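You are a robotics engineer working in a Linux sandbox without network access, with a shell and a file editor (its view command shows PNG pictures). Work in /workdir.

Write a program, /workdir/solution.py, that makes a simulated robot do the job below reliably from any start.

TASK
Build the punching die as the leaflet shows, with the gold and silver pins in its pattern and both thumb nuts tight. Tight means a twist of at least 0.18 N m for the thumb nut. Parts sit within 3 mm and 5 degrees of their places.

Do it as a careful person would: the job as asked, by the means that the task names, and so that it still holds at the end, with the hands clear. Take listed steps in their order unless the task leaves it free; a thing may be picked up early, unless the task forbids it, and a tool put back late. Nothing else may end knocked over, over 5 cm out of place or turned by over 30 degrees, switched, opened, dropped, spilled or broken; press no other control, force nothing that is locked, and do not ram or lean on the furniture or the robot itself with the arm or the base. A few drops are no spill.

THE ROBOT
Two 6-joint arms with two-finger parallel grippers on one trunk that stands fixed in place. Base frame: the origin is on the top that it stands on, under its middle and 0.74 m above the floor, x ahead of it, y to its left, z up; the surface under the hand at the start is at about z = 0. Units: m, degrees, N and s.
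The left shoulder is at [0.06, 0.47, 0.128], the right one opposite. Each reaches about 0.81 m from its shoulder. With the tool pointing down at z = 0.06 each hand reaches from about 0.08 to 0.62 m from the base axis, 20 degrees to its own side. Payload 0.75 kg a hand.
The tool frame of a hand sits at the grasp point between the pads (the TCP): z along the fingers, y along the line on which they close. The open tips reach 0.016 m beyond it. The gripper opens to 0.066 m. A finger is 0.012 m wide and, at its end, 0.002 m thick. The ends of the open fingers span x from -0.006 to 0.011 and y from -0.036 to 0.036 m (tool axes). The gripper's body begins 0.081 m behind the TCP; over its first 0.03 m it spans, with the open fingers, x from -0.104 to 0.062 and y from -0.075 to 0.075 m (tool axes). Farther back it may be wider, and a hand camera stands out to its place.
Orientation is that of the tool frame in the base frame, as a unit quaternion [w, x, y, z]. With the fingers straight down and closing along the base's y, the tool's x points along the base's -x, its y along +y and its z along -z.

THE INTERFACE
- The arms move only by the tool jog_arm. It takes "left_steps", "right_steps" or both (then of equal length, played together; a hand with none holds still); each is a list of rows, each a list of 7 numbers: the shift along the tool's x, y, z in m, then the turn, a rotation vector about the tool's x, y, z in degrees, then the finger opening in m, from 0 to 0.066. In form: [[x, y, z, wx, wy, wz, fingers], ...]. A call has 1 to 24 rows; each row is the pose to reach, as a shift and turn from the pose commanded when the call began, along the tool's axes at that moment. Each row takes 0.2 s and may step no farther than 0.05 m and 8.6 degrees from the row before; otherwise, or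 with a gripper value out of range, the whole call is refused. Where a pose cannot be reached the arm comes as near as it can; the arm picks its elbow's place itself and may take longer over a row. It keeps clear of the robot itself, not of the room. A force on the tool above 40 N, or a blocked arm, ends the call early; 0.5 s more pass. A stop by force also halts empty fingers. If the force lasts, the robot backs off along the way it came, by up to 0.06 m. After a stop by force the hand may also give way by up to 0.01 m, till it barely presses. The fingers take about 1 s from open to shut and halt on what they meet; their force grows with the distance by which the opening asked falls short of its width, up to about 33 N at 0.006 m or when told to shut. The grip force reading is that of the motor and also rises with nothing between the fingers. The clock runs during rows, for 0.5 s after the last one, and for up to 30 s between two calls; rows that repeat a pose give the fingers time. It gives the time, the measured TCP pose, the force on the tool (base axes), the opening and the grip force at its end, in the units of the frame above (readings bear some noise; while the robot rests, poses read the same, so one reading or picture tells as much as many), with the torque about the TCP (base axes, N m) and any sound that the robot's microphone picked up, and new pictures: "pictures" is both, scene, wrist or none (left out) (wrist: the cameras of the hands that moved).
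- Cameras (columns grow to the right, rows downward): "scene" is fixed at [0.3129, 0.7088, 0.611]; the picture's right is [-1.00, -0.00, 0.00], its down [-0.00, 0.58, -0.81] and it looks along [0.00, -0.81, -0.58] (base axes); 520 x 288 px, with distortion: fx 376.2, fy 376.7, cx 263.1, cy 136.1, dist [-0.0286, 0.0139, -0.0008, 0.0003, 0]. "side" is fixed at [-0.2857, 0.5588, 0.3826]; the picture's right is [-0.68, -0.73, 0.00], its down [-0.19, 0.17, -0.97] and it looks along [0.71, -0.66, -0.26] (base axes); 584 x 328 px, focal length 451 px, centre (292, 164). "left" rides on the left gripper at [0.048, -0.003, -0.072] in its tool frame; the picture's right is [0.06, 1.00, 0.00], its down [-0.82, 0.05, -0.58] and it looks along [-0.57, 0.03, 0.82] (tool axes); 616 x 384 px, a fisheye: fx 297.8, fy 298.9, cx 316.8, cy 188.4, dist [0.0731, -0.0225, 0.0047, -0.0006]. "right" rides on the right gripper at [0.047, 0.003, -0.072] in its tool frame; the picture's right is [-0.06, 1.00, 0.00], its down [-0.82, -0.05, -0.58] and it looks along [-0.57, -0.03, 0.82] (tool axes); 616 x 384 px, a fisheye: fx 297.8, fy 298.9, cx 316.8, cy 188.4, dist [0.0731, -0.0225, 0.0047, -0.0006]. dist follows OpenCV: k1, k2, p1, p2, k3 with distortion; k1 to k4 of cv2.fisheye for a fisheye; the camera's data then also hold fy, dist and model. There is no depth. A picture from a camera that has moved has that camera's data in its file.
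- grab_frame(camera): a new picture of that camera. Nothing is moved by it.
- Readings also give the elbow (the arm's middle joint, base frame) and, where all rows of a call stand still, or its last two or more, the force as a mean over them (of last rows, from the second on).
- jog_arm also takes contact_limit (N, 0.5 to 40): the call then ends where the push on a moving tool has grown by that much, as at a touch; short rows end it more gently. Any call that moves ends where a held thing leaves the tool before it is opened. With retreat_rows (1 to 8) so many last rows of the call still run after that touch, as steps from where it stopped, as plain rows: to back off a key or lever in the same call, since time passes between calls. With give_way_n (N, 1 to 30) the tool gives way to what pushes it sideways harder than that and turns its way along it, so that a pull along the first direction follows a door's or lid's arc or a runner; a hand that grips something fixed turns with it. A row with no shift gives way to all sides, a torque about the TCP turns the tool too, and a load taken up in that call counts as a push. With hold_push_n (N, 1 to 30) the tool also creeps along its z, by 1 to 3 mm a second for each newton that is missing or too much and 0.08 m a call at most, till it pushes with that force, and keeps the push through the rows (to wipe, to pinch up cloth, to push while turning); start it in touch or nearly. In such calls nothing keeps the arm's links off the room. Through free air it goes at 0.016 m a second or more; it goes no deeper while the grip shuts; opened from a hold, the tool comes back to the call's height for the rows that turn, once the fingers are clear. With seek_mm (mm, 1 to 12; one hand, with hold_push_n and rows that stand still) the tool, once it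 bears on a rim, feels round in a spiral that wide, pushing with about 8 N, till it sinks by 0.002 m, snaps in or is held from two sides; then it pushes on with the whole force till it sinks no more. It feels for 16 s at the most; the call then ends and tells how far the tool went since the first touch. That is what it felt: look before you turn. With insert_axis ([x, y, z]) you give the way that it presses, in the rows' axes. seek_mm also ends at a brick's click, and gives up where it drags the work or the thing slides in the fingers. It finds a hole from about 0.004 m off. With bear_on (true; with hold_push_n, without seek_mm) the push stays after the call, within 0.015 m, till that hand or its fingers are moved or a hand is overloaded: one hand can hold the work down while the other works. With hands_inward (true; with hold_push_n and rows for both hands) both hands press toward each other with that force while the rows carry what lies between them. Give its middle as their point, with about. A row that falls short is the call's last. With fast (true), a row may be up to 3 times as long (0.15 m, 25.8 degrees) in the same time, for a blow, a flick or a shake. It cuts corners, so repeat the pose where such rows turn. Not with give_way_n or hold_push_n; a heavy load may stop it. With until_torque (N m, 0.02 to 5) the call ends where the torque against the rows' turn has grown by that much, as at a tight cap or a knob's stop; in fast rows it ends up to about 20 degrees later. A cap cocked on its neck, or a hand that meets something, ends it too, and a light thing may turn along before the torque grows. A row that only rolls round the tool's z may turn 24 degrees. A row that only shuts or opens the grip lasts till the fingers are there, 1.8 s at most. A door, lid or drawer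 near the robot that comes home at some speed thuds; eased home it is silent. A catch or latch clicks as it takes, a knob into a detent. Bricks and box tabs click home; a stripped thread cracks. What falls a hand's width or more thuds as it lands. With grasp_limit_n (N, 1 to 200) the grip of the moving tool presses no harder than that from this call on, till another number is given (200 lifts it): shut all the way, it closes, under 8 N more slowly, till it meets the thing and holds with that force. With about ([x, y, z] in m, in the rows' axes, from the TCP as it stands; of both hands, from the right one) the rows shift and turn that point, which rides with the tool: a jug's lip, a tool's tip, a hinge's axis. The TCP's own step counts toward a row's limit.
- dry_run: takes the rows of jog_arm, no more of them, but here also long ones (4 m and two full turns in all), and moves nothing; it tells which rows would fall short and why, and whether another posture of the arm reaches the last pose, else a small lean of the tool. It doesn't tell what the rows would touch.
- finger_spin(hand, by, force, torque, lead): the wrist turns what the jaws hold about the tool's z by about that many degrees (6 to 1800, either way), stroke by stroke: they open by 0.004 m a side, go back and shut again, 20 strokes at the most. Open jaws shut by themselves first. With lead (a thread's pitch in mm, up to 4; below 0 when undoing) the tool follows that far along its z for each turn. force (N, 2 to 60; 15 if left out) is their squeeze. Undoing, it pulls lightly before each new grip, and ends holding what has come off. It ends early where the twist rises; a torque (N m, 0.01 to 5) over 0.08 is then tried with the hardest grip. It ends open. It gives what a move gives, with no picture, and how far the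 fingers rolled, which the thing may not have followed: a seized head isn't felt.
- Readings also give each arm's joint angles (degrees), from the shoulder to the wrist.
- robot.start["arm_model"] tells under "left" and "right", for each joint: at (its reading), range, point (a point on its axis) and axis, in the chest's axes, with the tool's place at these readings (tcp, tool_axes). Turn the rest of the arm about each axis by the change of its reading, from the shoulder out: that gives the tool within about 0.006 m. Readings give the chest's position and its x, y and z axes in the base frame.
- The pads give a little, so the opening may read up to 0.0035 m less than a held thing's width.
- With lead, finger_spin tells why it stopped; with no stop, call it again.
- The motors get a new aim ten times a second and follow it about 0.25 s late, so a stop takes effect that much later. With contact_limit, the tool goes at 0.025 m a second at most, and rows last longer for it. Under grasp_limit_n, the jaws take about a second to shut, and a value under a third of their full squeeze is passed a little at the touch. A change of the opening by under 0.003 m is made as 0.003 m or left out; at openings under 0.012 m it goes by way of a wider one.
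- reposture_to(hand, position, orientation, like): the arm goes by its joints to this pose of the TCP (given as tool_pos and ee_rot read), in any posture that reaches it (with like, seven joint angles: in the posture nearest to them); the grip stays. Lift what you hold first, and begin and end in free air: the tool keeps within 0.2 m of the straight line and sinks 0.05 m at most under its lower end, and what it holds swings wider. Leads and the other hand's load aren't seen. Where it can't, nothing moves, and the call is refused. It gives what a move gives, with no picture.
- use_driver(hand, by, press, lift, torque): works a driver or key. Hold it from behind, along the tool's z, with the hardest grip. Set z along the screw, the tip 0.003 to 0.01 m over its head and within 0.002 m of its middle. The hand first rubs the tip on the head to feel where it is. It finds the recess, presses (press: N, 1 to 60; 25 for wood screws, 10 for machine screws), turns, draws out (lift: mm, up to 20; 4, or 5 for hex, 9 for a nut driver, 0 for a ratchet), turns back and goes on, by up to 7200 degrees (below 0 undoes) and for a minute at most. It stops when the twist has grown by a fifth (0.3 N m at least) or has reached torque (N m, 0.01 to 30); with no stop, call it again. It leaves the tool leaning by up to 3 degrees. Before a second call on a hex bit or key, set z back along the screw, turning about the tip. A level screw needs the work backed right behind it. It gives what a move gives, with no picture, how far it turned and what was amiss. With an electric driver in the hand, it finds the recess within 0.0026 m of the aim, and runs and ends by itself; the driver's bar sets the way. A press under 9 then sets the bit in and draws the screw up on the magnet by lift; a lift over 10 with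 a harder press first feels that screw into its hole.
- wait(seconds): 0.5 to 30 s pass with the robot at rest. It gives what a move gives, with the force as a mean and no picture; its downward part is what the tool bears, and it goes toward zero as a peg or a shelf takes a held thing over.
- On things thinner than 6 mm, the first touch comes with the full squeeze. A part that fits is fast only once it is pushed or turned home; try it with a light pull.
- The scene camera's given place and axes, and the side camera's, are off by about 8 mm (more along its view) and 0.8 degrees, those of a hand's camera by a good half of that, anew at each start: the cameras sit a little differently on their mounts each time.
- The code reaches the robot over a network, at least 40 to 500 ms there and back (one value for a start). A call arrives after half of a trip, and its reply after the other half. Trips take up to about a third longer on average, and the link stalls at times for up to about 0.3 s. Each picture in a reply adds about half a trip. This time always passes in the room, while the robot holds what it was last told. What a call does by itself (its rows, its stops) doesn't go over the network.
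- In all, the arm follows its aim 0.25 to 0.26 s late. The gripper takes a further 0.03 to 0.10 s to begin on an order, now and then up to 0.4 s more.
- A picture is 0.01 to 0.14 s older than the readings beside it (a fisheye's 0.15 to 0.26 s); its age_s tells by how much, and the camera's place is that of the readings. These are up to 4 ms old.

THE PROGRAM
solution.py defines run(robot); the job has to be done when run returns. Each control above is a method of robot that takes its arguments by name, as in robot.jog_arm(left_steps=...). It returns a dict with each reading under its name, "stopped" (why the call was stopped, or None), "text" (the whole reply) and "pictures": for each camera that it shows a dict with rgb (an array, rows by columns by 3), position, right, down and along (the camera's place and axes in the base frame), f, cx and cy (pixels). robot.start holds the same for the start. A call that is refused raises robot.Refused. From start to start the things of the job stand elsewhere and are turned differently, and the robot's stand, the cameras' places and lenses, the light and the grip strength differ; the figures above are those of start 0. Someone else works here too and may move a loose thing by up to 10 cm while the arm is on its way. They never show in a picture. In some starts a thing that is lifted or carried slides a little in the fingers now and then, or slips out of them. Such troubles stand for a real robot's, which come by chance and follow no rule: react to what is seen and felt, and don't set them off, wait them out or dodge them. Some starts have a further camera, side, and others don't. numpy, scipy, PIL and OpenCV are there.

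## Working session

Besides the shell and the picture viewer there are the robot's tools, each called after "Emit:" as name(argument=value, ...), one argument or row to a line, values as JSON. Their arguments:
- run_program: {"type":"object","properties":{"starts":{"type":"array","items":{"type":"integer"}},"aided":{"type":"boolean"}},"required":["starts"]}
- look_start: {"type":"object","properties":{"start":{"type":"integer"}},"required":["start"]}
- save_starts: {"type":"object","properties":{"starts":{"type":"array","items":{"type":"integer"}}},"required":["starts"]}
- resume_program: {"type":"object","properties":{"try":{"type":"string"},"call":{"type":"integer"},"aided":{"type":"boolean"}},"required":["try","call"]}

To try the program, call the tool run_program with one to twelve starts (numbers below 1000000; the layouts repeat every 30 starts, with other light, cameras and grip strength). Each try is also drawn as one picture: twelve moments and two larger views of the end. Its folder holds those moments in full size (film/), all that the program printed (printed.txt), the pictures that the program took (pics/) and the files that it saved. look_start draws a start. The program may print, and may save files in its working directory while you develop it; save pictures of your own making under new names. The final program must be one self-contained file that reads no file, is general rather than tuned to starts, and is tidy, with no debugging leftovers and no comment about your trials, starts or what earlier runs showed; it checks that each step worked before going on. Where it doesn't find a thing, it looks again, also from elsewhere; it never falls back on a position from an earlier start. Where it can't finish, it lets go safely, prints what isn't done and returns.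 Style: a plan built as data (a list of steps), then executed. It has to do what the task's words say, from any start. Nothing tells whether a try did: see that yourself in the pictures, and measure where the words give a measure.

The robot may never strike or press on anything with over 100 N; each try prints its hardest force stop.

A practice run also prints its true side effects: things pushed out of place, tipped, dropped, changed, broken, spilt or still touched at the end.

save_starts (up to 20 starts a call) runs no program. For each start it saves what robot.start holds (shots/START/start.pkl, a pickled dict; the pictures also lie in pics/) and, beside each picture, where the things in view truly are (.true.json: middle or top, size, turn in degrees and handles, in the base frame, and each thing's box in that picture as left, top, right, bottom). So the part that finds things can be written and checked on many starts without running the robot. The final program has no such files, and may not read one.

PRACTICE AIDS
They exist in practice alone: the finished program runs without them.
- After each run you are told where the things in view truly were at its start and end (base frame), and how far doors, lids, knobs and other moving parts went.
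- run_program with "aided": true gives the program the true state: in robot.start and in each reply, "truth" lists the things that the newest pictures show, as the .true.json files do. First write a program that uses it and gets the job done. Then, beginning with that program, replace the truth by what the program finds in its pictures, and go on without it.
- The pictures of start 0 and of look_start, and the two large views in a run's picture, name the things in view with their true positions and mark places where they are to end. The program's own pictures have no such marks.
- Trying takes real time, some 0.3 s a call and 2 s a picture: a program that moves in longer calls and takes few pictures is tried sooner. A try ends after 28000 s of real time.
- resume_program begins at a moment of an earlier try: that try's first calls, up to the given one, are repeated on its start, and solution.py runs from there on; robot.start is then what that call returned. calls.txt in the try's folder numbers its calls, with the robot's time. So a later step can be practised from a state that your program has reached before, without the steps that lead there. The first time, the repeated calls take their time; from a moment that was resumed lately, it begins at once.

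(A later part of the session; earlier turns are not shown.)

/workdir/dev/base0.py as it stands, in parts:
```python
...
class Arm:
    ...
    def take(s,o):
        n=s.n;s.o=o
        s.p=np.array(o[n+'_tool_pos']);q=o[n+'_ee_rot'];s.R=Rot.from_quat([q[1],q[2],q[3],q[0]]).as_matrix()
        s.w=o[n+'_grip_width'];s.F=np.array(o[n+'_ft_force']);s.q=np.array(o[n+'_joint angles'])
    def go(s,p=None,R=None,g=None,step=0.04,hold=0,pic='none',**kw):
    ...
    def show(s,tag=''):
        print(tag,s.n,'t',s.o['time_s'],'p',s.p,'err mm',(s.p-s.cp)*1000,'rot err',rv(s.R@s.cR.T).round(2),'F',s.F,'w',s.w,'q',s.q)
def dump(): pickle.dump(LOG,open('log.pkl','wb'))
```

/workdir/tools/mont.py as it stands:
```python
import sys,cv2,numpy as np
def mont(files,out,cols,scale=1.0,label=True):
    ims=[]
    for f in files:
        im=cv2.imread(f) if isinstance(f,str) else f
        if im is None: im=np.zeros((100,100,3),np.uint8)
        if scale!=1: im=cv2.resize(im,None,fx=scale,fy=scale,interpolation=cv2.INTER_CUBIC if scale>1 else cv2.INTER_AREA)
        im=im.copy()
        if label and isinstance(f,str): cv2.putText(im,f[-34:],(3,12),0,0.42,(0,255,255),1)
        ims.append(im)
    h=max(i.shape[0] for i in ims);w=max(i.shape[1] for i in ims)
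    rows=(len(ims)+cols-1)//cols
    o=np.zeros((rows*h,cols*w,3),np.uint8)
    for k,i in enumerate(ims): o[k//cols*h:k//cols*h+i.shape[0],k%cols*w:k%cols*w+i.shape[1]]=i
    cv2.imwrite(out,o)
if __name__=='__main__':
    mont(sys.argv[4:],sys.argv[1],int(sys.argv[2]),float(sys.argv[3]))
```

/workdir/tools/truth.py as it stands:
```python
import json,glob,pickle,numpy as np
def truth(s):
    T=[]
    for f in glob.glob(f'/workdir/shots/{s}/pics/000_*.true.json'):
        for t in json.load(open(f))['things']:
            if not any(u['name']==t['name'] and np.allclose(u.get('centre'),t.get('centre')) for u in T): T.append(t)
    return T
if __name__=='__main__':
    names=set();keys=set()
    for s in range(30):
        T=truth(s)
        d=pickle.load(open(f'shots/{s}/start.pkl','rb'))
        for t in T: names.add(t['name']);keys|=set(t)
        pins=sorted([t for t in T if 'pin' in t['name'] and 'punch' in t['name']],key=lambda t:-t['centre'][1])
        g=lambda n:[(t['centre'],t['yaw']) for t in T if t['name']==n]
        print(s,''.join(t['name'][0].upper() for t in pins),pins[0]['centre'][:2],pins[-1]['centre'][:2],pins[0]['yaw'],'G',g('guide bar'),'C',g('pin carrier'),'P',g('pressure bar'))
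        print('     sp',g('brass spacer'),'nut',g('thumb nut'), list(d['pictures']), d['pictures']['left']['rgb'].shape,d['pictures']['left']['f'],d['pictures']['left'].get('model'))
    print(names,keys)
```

```bash
cd /workdir; ls runs/004_start0 runs/004_start0/pics; head -c 3000 runs/004_start0/printed.txt; cat runs/004_start0/calls.txt | cut -c1-200
```

```text
runs/004_start0:
calls.txt
film
film.png
log.pkl
pics
printed.txt
solution.py

runs/004_start0/pics:
000_left.json
000_left.png
000_right.json
000_right.png
000_scene.json
000_scene.png
000_side.json
000_side.png
002_right.json
002_right.png
003_right.json
003_right.png
005_right.json
005_right.png
006_right.json
006_right.png
007_right.json
007_right.png
008_right.json
008_right.png
010_right.json
010_right.png
011_right.json
011_right.png
012_right.json
012_right.png
014_right.json
014_right.png
015_right.json
015_right.png
015_scene.json
015_scene.png
 left t 1.5 p [0.2508 0.2948 0.281 ] err mm [ 0.8 -5.2  1. ] rot err [-0.11  0.23  0.  ] F [ 2.8 -2.   2.5] w 0.066 q [ 42.5 -17.7   0.   98.3   0.2 100.1  42.5]
time_s: 1.5
left_tool_pos: [0.2508, 0.2948, 0.281]
left_ee_rot: [-0.006, -0.001, 1.0, 0.003]
left_ft_force: [2.8, -2.0, 2.5]
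left_moment: [-0.03, -0.01, 0.0]
left_grip_width: 0.066
left_gripper_force: 0.1
left_joint angles: [42.5, -17.7, 0.0, 98.3, 0.2, 100.1, 42.5]
left_elbow: [0.035, 0.493, 0.432]
right_tool_pos: [0.3324, -0.1234, 0.2159]
right_ee_rot: [-0.003, -0.001, 1.0, -0.005]
right_ft_force: [0.7, 0.0, 0.2]
right_moment: [-0.04, 0.06, 0.02]
right_grip_width: 0.066
right_gripper_force: 0.0
right_joint angles: [51.9, 16.8, 0.0, 69.8, 0.0, 94.0, 51.7]
right_elbow: [0.149, -0.3571, 0.398]
left joints allow a turn about the tool's z of: [210.0, -130.0]
chest position: [0.0, -0.0001, 0.1278]
chest axes: [[1.0, 0.0, 0.0], [0.0, 1.0, 0.0], [0.0, 0.0, 1.0]]
 right t 3.3 p [ 0.4386 -0.0421  0.2057] err mm [-1.4 -2.1  5.7] rot err [0.23 0.44 0.04] F [-4.9 -6.9 -3.1] w 0.066 q [ 54.5  38.    0.   39.7 -17.2  89.2  52.7]
 right t 5.0 p [ 0.4909 -0.1388  0.1478] err mm [  0.9   1.2 -12.2] rot err [-1.15  1.49 -0.11] F [6.3 4.9 0.7] w 0.066 q [ 42.9  28.2   0.   67.4 -15.5  70.6  46.1]
 right t 6.8 p [ 0.4923 -0.0399  0.1643] err mm [2.3 0.1 4.3] rot err [ 0.13  0.21 -0.09] F [-5.7 -7.3 -3.1] w 0.066 q [ 50.2  50.4   0.   25.  -16.4  90.2  48.1]
 right t 8.1 p [ 0.4918 -0.0332  0.1621] err mm [  1.8 -93.2   2.1] rot err [ 0.13  0.21 -0.09] F [-0.8 -2.3  0.3] w 0.066 q [ 50.7  56.6   0.   13.2 -16.7  95.8  47. ]
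 right t 9.3 p [ 0.4915 -0.0331  0.165 ] err mm [-48.5 -93.1 -65. ] rot err [ 0.25  0.1  -0.07] F [-0.8 -1.1  1.1] w 0.066 q [ 50.7  56.7   0.   12.4 -16.7  96.2  46.8]
 right t 11.3 p [ 0.4899 -0.134   0.1454] err mm [-50.1 -94.  -84.6] rot err [-0.83  1.27  0.07] F [5.  5.3 0.4] w 0.066 q [ 43.3  28.6   0.   67.3 -15.5  70.1  46.6]
 right t 13.1 p [ 0.4889 -0.233   0.1467] err mm [-51.1 -93.  -83.3] rot err [-0.22  1.38 -0.04] F [5.  4.2 1.2] w 0.066 q [ 33.6  15.6   0.   87.3 -13.1  60.5  38.3]
 right t 14.6 p [ 0.517  -0.2367  0.2224] err mm [-53.  -96.7 -67.6] rot err [ 0.68 -0.15  0.13] F [-4.9 -2.7 -2.8] w 0.066 q [ 31.1  17.3   0.   70.6 -11.   72.8  32.6]
 right t 16.4 p [ 0.52   -0.1374  0.2233] err mm [-50.  -97.4 -66.7] rot err [0.54 0.1  0.22] F [-6.3 -5.1 -4. ] w 0.066 q [ 40.6  33.2   0.   44.8 -13.6  84.8  39.6]
 right t 17.9 p [ 0.518  -0.0897  0.2272] err mm [ -52.  -129.7  -62.8] rot err [ 1.24 -0.73  0.24] F [-0.7  0.3  0.2] w 0.066 q [ 44.6  49.3   0.   14.4 -14.9  98.6  40. ]
time_s: 17.9
left_tool_pos: [0.2489, 0.2973, 0.2798]
left_ee_rot: [-0.007, -0.001, 1.0, 0.004]
left_ft_force: [0.8, -2.4, 0.2]
left_moment: [-0.04, -0.02, 0.04]
left_grip_width: 0.066
left_gripper_force: 0.0
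left_joint angles: [42.3, -18.2, 0.0, 98.9, 0.2, 100.1, 42.4]
left_elbow: [0.0332, 0.4951, 0.4318]
right_tool_pos: [0.518, -0.0897, 0.2272]
right_ee_rot: [0.197, 0.0, 0.98, 0.011]
right_ft_1 1.5 s jog_arm
2 3.3 s jog_arm
3 5.0 s jog_arm
4 6.8 s jog_arm
5 8.1 s jog_arm
6 9.3 s jog_arm
7 11.3 s jog_arm
8 13.1 s jog_arm
9 14.6 s jog_arm
10 16.4 s jog_arm
11 17.9 s jog_arm
12 20.6 s jog_arm
```

View /workdir/runs/004_start0/film.png

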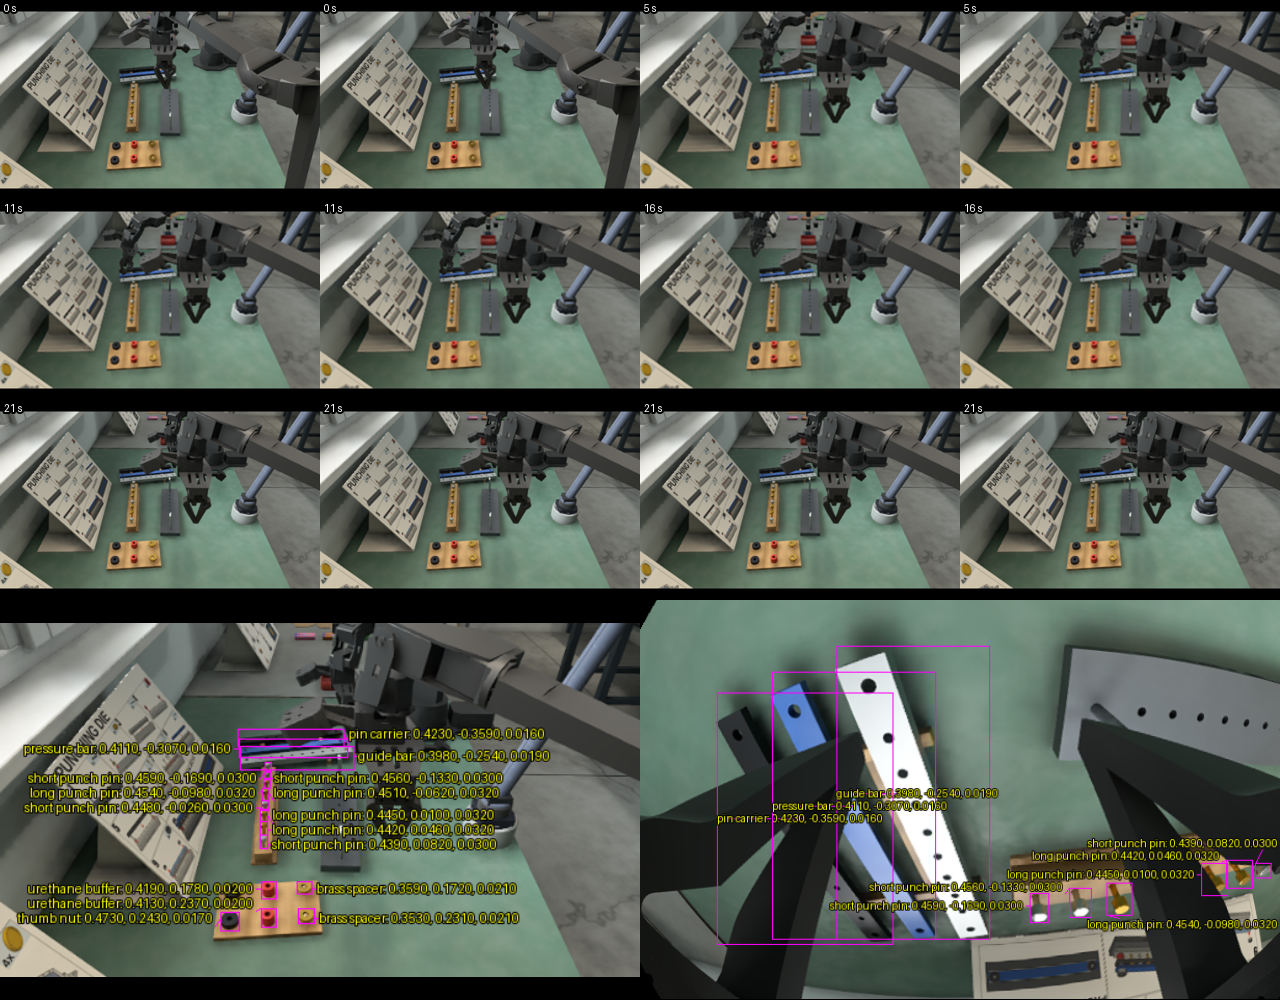

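```bash
cd /workdir; python3 - <<'E'
import cv2,sys
sys.path.insert(0,'tools')
from mont import mont
ims=[cv2.rotate(cv2.imread(f'runs/004_start0/pics/{n}_right.png'),cv2.ROTATE_180) for n in ('002','006','012','014')]
mont(ims,'v/a.png',2,1.6)
E
```

```text
(no output)
```

View /workdir/v/a.png

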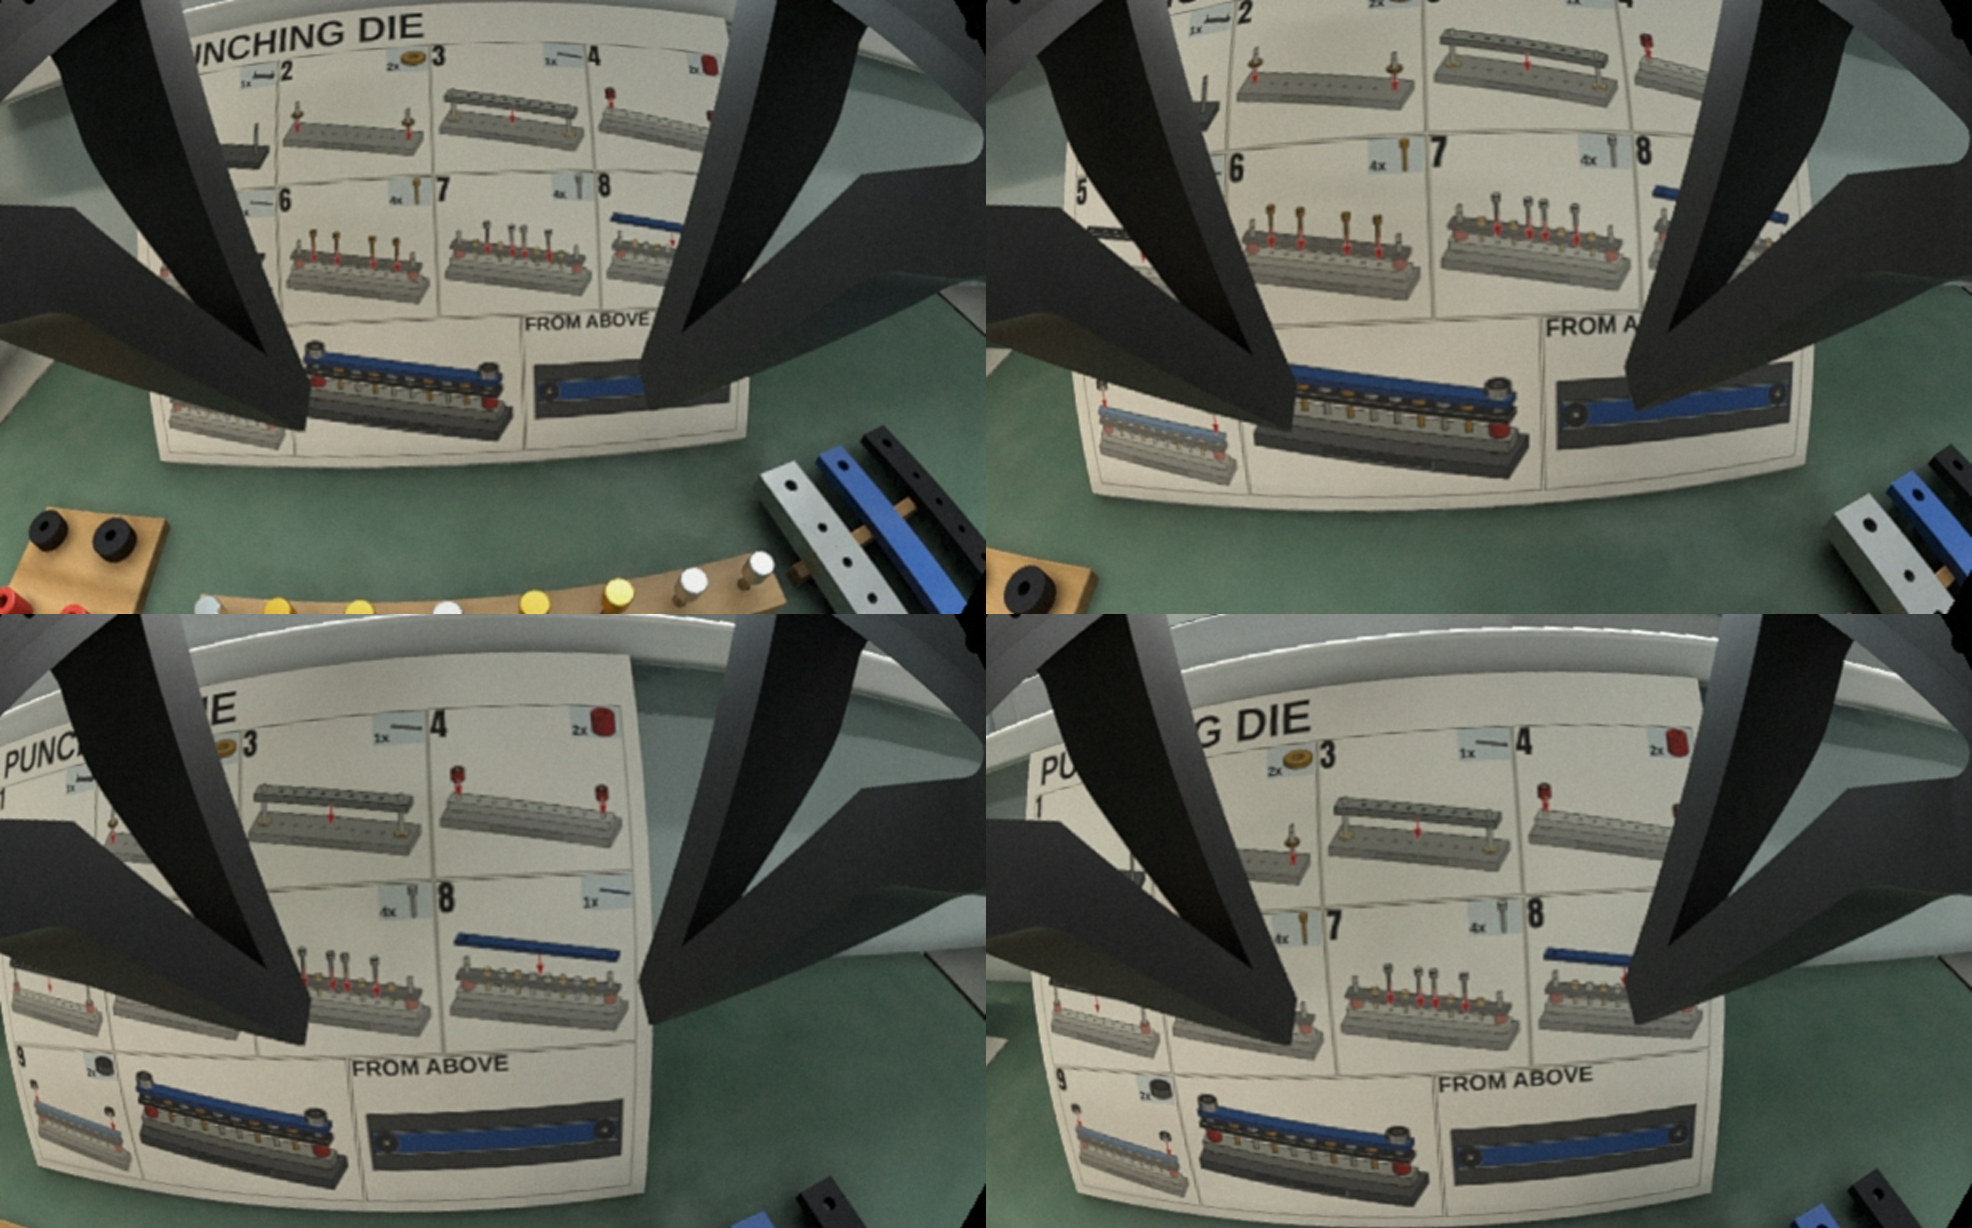

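```bash
cd /workdir; python3 - <<'E'
import cv2,sys
sys.path.insert(0,'tools')
from mont import mont
ims=[]
for s in range(30):
    im=cv2.rotate(cv2.imread(f'shots/{s}/pics/000_right.png'),cv2.ROTATE_180)[0:150,100:400].copy()
    cv2.putText(im,str(s),(3,12),0,0.45,(0,255,255),1)
    ims.append(im)
mont(ims,'v/a.png',5,1.35)
E
```

```text
(no output)
```

View /workdir/v/a.png

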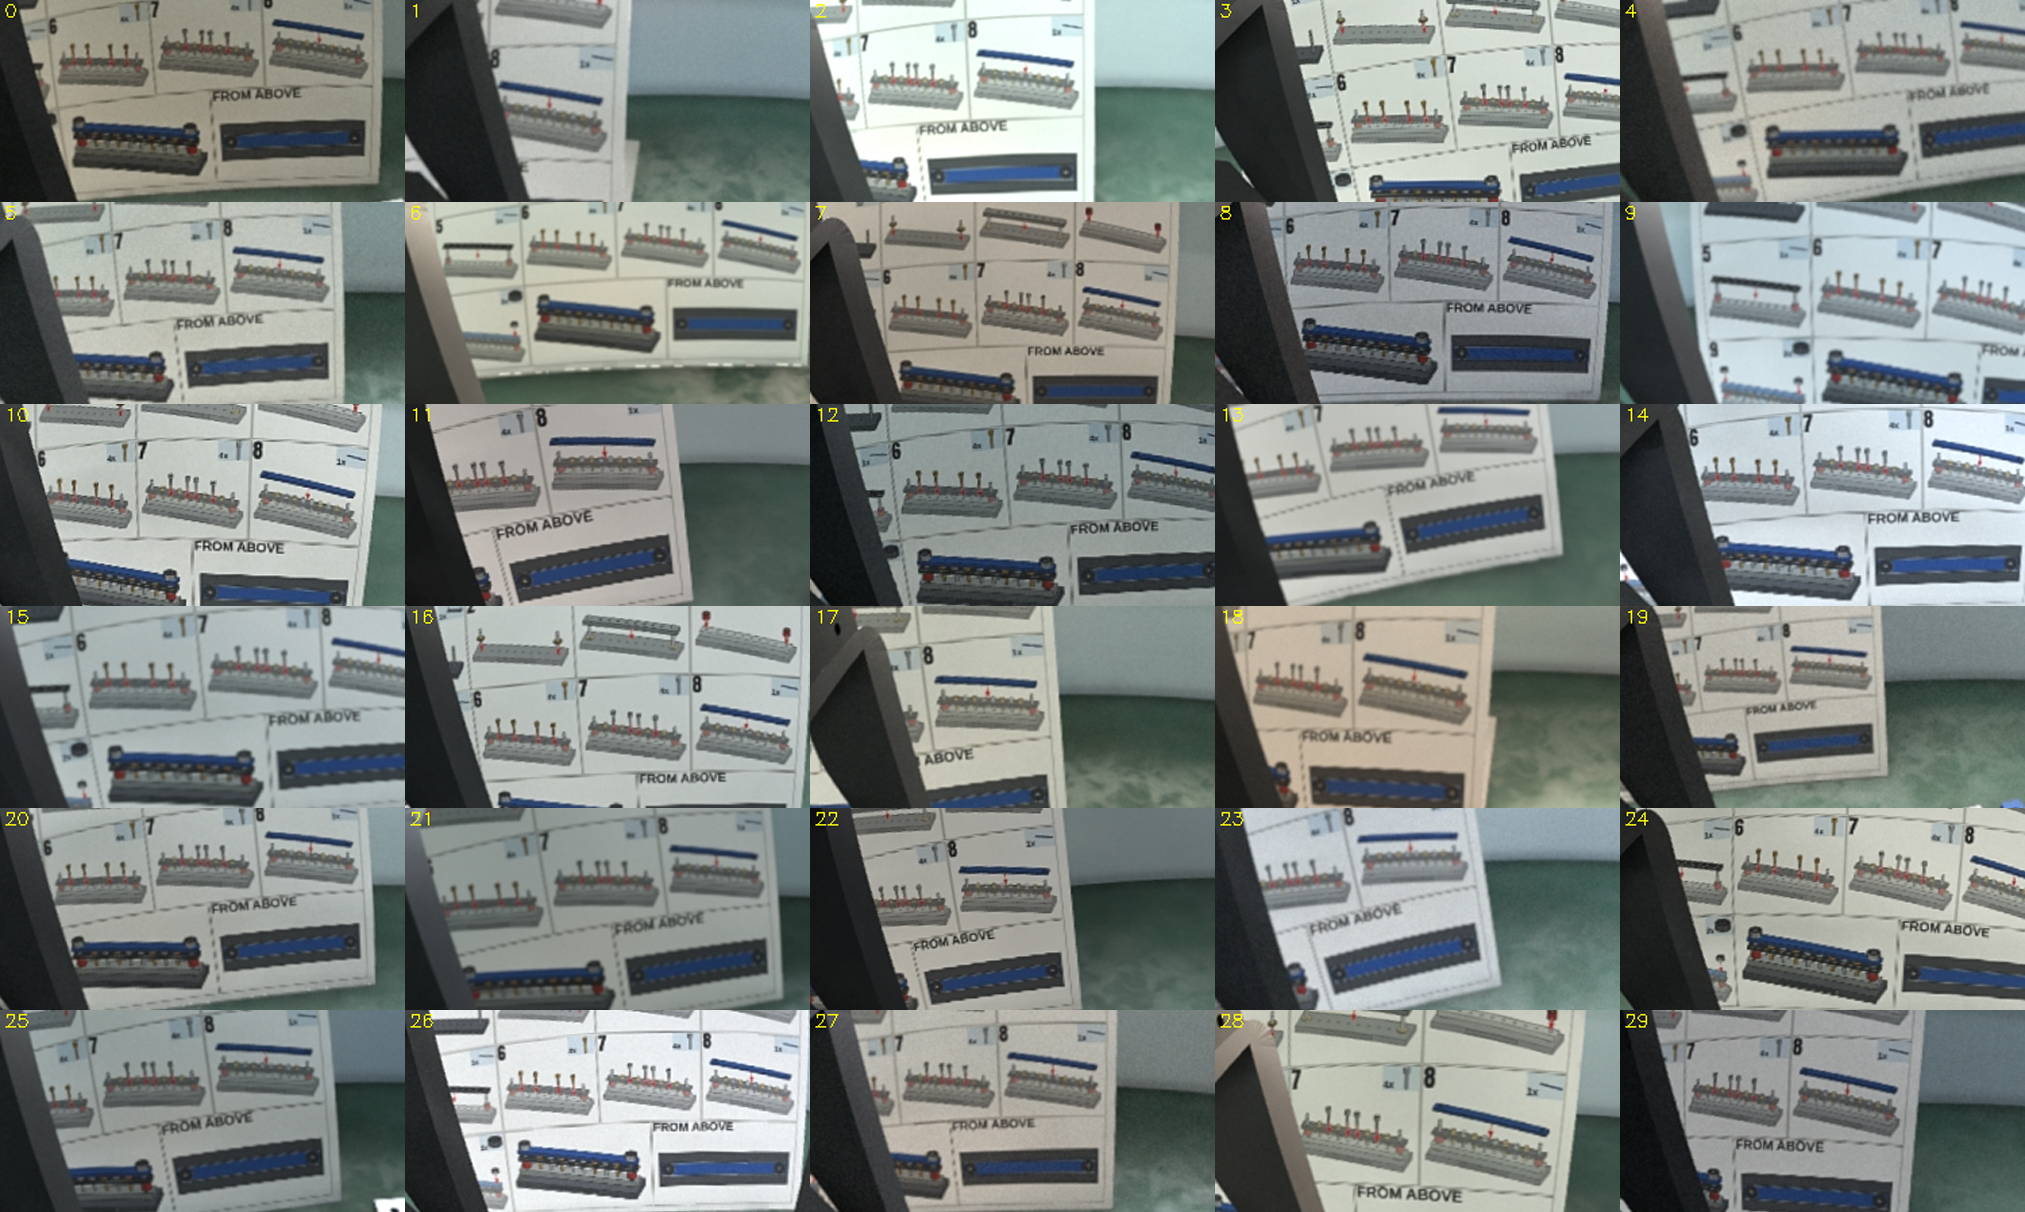

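```bash
cd /workdir; python3 - <<'E'
import sys; sys.path.insert(0,'tools')
from truth import *
for s in (9,10,7,11):
    print({t['name']:(t['size'],t['yaw'],t['foot_top_z']) for t in truth(s)})
E
cat > dev/e2.py <<'E'
def run(robot):
    L=Arm(robot,'left');R=Arm(robot,'right')
    L.go([0.25,0.3,0.28])
    R.go([0.30,-0.05,0.14],hold=0);R.show('arr')
    for k in (0.5,0.5,0.5,1,1,2,4,8):
        o=robot.wait(seconds=k);R.take(o);R.show('wait')
    for ax in range(3):
        for d in (1,1,1,1,1,-1,-1,-1,-1,-1,-1,-1,-1,3,3,-3):
            p=R.cp.copy();p[ax]+=d*0.001
            R.go(p,hold=1);R.show(f'ax{ax} {d:+d}')
    R.go([0.30,-0.05,0.2],hold=0);R.show('up')
    R.go([0.30,-0.05,0.14],hold=0);R.show('down')
    for k in range(6):
        R.go(hold=2);R.show('still')
    R.go([0.30,-0.05,0.2],hold=0);R.show('up')
    R.go([0.30,-0.05,0.14],hold=0,step=0.005);R.show('down slow')
    for k in range(3):
        R.go(hold=2);R.show('still')
    dump()
E
cat dev/base0.py dev/e2.py > solution.py
```

```text
{'guide bar': ([0.274, 0.03, 0.014], 13.0, [0.012, 0.026]), 'pin carrier': ([0.274, 0.026, 0.008], 13.0, [0.012, 0.02]), 'pressure bar': ([0.274, 0.024, 0.008], 13.0, [0.012, 0.02]), 'long punch pin': ([0.013, 0.013, 0.051], -87.0, [0.006, 0.057]), 'short punch pin': ([0.013, 0.013, 0.047], -87.0, [0.006, 0.053]), 'brass spacer': ([0.025, 0.024, 0.005], -90.0, [0.018, 0.023]), 'urethane buffer': ([0.021, 0.02, 0.02], -90.0, [0.01, 0.03]), 'thumb nut': ([0.028, 0.028, 0.014], 90.0, [0.01, 0.024])}
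{'guide bar': ([0.274, 0.03, 0.014], -6.0, [0.012, 0.026]), 'pin carrier': ([0.274, 0.026, 0.008], -6.0, [0.012, 0.02]), 'pressure bar': ([0.274, 0.024, 0.008], -6.0, [0.012, 0.02]), 'long punch pin': ([0.013, 0.013, 0.051], -105.0, [0.006, 0.057]), 'short punch pin': ([0.013, 0.013, 0.047], -105.0, [0.006, 0.053]), 'brass spacer': ([0.025, 0.024, 0.005], -90.0, [0.018, 0.023]), 'urethane buffer': ([0.021, 0.02, 0.02], -90.0, [0.01, 0.03]), 'thumb nut': ([0.028, 0.028, 0.014], 90.0, [0.01, 0.024])}
{'guide bar': ([0.274, 0.03, 0.014], -19.0, [0.012, 0.026]), 'pin carrier': ([0.274, 0.026, 0.008], -19.0, [0.012, 0.02]), 'pressure bar': ([0.274, 0.024, 0.008], -19.0, [0.012, 0.02]), 'long punch pin': ([0.013, 0.013, 0.051], -90.0, [0.006, 0.057]), 'short punch pin': ([0.013, 0.013, 0.047], -90.0, [0.006, 0.053]), 'brass spacer': ([0.025, 0.024, 0.005], -92.0, [0.018, 0.023]), 'urethane buffer': ([0.021, 0.02, 0.02], -92.0, [0.01, 0.03]), 'thumb nut': ([0.028, 0.028, 0.014], 88.0, [0.01, 0.024])}
{'guide bar': ([0.274, 0.03, 0.014], -1.0, [0.012, 0.026]), 'pin carrier': ([0.274, 0.026, 0.008], -1.0, [0.012, 0.02]), 'pressure bar': ([0.274, 0.024, 0.008], -1.0, [0.012, 0.02]), 'long punch pin': ([0.013, 0.013, 0.051], -89.0, [0.006, 0.057]), 'short punch pin': ([0.013, 0.013, 0.047], -89.0, [0.006, 0.053]), 'brass spacer': ([0.025, 0.024, 0.005], -111.0, [0.018, 0.023]), 'urethane buffer': ([0.021, 0.02, 0.02], -111.0, [0.01, 0.03]), 'thumb nut': ([0.028, 0.028, 0.014], 69.0, [0.01, 0.024])}
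```

Emit:
run_program(
  starts=[0],
)

```text
start 0: the program ran to its end; ended at 105 s after 71 calls; force stops 0; side effects: none; picture: runs/005_start0/film.png
truly, at the start (base frame, m): guide bar middle [0.398, -0.254, 0.019], turned 13.0 degrees; pin carrier middle [0.423, -0.359, 0.016], turned 13.0 degrees; pressure bar middle [0.411, -0.307, 0.016], turned 13.0 degrees; long punch pin middle [0.442, 0.046, 0.032], turned -85.0 degrees; short punch pin middle [0.439, 0.082, 0.03], turned -85.0 degrees; long punch pin middle [0.445, 0.01, 0.032], turned -85.0 degrees; short punch pin middle [0.448, -0.026, 0.03], turned -85.0 degrees; short punch pin middle [0.456, -0.133, 0.03], turned -85.0 degrees; long punch pin middle [0.451, -0.062, 0.032], turned -85.0 degrees; short punch pin middle [0.459, -0.169, 0.03], turned -85.0 degrees; long punch pin middle [0.454, -0.098, 0.032], turned -85.0 degrees; brass spacer middle [0.353, 0.231, 0.021], turned -84.0 degrees; urethane buffer middle [0.413, 0.237, 0.02], turned -84.0 degrees; brass spacer middle [0.359, 0.172, 0.021], turned -84.0 degrees; urethane buffer middle [0.419, 0.178, 0.02], turned -84.0 degrees; thumb nut middle [0.473, 0.243, 0.017], turned 96.0 degrees
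truly, at the end (base frame, m): guide bar middle [0.398, -0.254, 0.019], turned 13.0 degrees; pin carrier middle [0.423, -0.359, 0.016], turned 13.0 degrees; pressure bar middle [0.411, -0.307, 0.016], turned 13.0 degrees; long punch pin middle [0.442, 0.046, 0.032], turned -85.0 degrees; short punch pin middle [0.439, 0.082, 0.03], turned -85.0 degrees; long punch pin middle [0.445, 0.01, 0.032], turned -85.0 degrees; short punch pin middle [0.448, -0.026, 0.03], turned -85.0 degrees; short punch pin middle [0.456, -0.133, 0.03], turned -85.0 degrees; long punch pin middle [0.451, -0.062, 0.032], turned -85.0 degrees; short punch pin middle [0.459, -0.169, 0.03], turned -85.0 degrees; long punch pin middle [0.454, -0.098, 0.032], turned -85.0 degrees; brass spacer middle [0.353, 0.231, 0.021], turned -84.0 degrees; urethane buffer middle [0.413, 0.237, 0.02], turned -84.0 degrees; brass spacer middle [0.359, 0.172, 0.021], turned -84.0 degrees; urethane buffer middle [0.419, 0.178, 0.02], turned -84.0 degrees; thumb nut middle [0.473, 0.243, 0.017], turned 96.0 degrees
11] F [-0.8 -0.8 -0.2] w 0.066 q [60.2 26.7  0.  69.4 -0.1 84.6 60.2]
ax2 +3 right t 84.1 p [ 0.2996 -0.0513  0.1375] err mm [-0.4 -1.3 -5.5] rot err [-0.57  0.11 -0.11] F [-1.7 -2.9 -1.8] w 0.066 q [60.2 26.7  0.  69.4 -0.1 85.1 60.2]
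ax2 -3 right t 85.4 p [ 0.2999 -0.0506  0.1377] err mm [-0.1 -0.6 -2.3] rot err [-0.46  0.11 -0.11] F [1.4 1.9 0.4] w 0.066 q [60.2 26.7  0.  69.3 -0.1 84.9 60.2]
up right t 86.7 p [ 0.3    -0.0504  0.1956] err mm [ 0.  -0.4 -4.4] rot err [-0.57  0.11 -0.11] F [-2.6 -2.9 -2.7] w 0.066 q [60.2 26.8  0.  58.1 -0.1 96.2 60.2]
down right t 87.9 p [ 0.3003 -0.0511  0.1399] err mm [ 0.3 -1.1 -0.1] rot err [-0.46  0.11 -0.11] F [2.3 3.1 1.4] w 0.066 q [60.2 26.7  0.  69.  -0.1 85.3 60.2]
still right t 89.3 p [ 0.3001 -0.0514  0.1378] err mm [ 0.1 -1.4 -2.2] rot err [-0.57  0.11 -0.11] F [0.6 3.7 1.8] w 0.066 q [60.2 26.7  0.  69.4 -0.1 85.  60.2]
still right t 90.8 p [ 0.3002 -0.0516  0.1377] err mm [ 0.2 -1.6 -2.3] rot err [-0.57  0.11 -0.11] F [1.6 2.6 1.2] w 0.066 q [60.2 26.7  0.  69.4 -0.1 85.  60.2]
still right t 92.2 p [ 0.3002 -0.0517  0.1376] err mm [ 0.2 -1.7 -2.4] rot err [-0.57  0.11 -0.11] F [1.3 2.9 0.6] w 0.066 q [60.2 26.7  0.  69.4 -0.1 85.  60.2]
still right t 93.6 p [ 0.3002 -0.0518  0.1376] err mm [ 0.2 -1.8 -2.4] rot err [-0.57  0.11 -0.11] F [0.7 1.3 1.3] w 0.066 q [60.2 26.7  0.  69.5 -0.1 85.  60.2]
still right t 95.0 p [ 0.3002 -0.0519  0.1376] err mm [ 0.2 -1.9 -2.4] rot err [-0.57  0.11 -0.11] F [1.2 2.6 0.5] w 0.066 q [60.2 26.6  0.  69.5 -0.1 84.9 60.2]
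still right t 96.4 p [ 0.3003 -0.0519  0.1376] err mm [ 0.3 -1.9 -2.4] rot err [-0.57  0.11 -0.11] F [0.7 2.  0.9] w 0.066 q [60.2 26.6  0.  69.5 -0.1 84.9 60.2]
up right t 97.6 p [ 0.3006 -0.0511  0.1956] err mm [ 0.6 -1.1 -4.4] rot err [-0.57  0.11 -0.23] F [-1.1 -1.9 -1.7] w 0.066 q [60.2 26.7  0.  58.3 -0.1 96.1 60.2]
down slow right t 101.0 p [ 0.3009 -0.0495  0.1421] err mm [0.9 0.5 2.1] rot err [ 0.11 -0.23 -0.11] F [2.3 1.6 1.3] w 0.066 q [60.2 26.6  0.  68.7 -0.1 85.2 60.2]
still right t 102.4 p [ 0.3008 -0.0496  0.1417] err mm [0.8 0.4 1.7] rot err [-0.   -0.12 -0.11] F [0.9 1.9 0.7] w 0.066 q [60.2 26.6  0.  68.8 -0.1 85.1 60.2]
still right t 103.8 p [ 0.3008 -0.0496  0.1416] err mm [0.8 0.4 1.6] rot err [-0.   -0.12 -0.11] F [0.3 1.8 0.4] w 0.066 q [60.2 26.6  0.  68.8 -0.1 85.1 60.2]
still right t 105.3 p [ 0.3008 -0.0497  0.1413] err mm [0.8 0.3 1.3] rot err [-0.   -0.12 -0.11] F [0.1 2.4 0.5] w 0.066 q [60.2 26.6  0.  68.8 -0.1 85.1 60.2]
```

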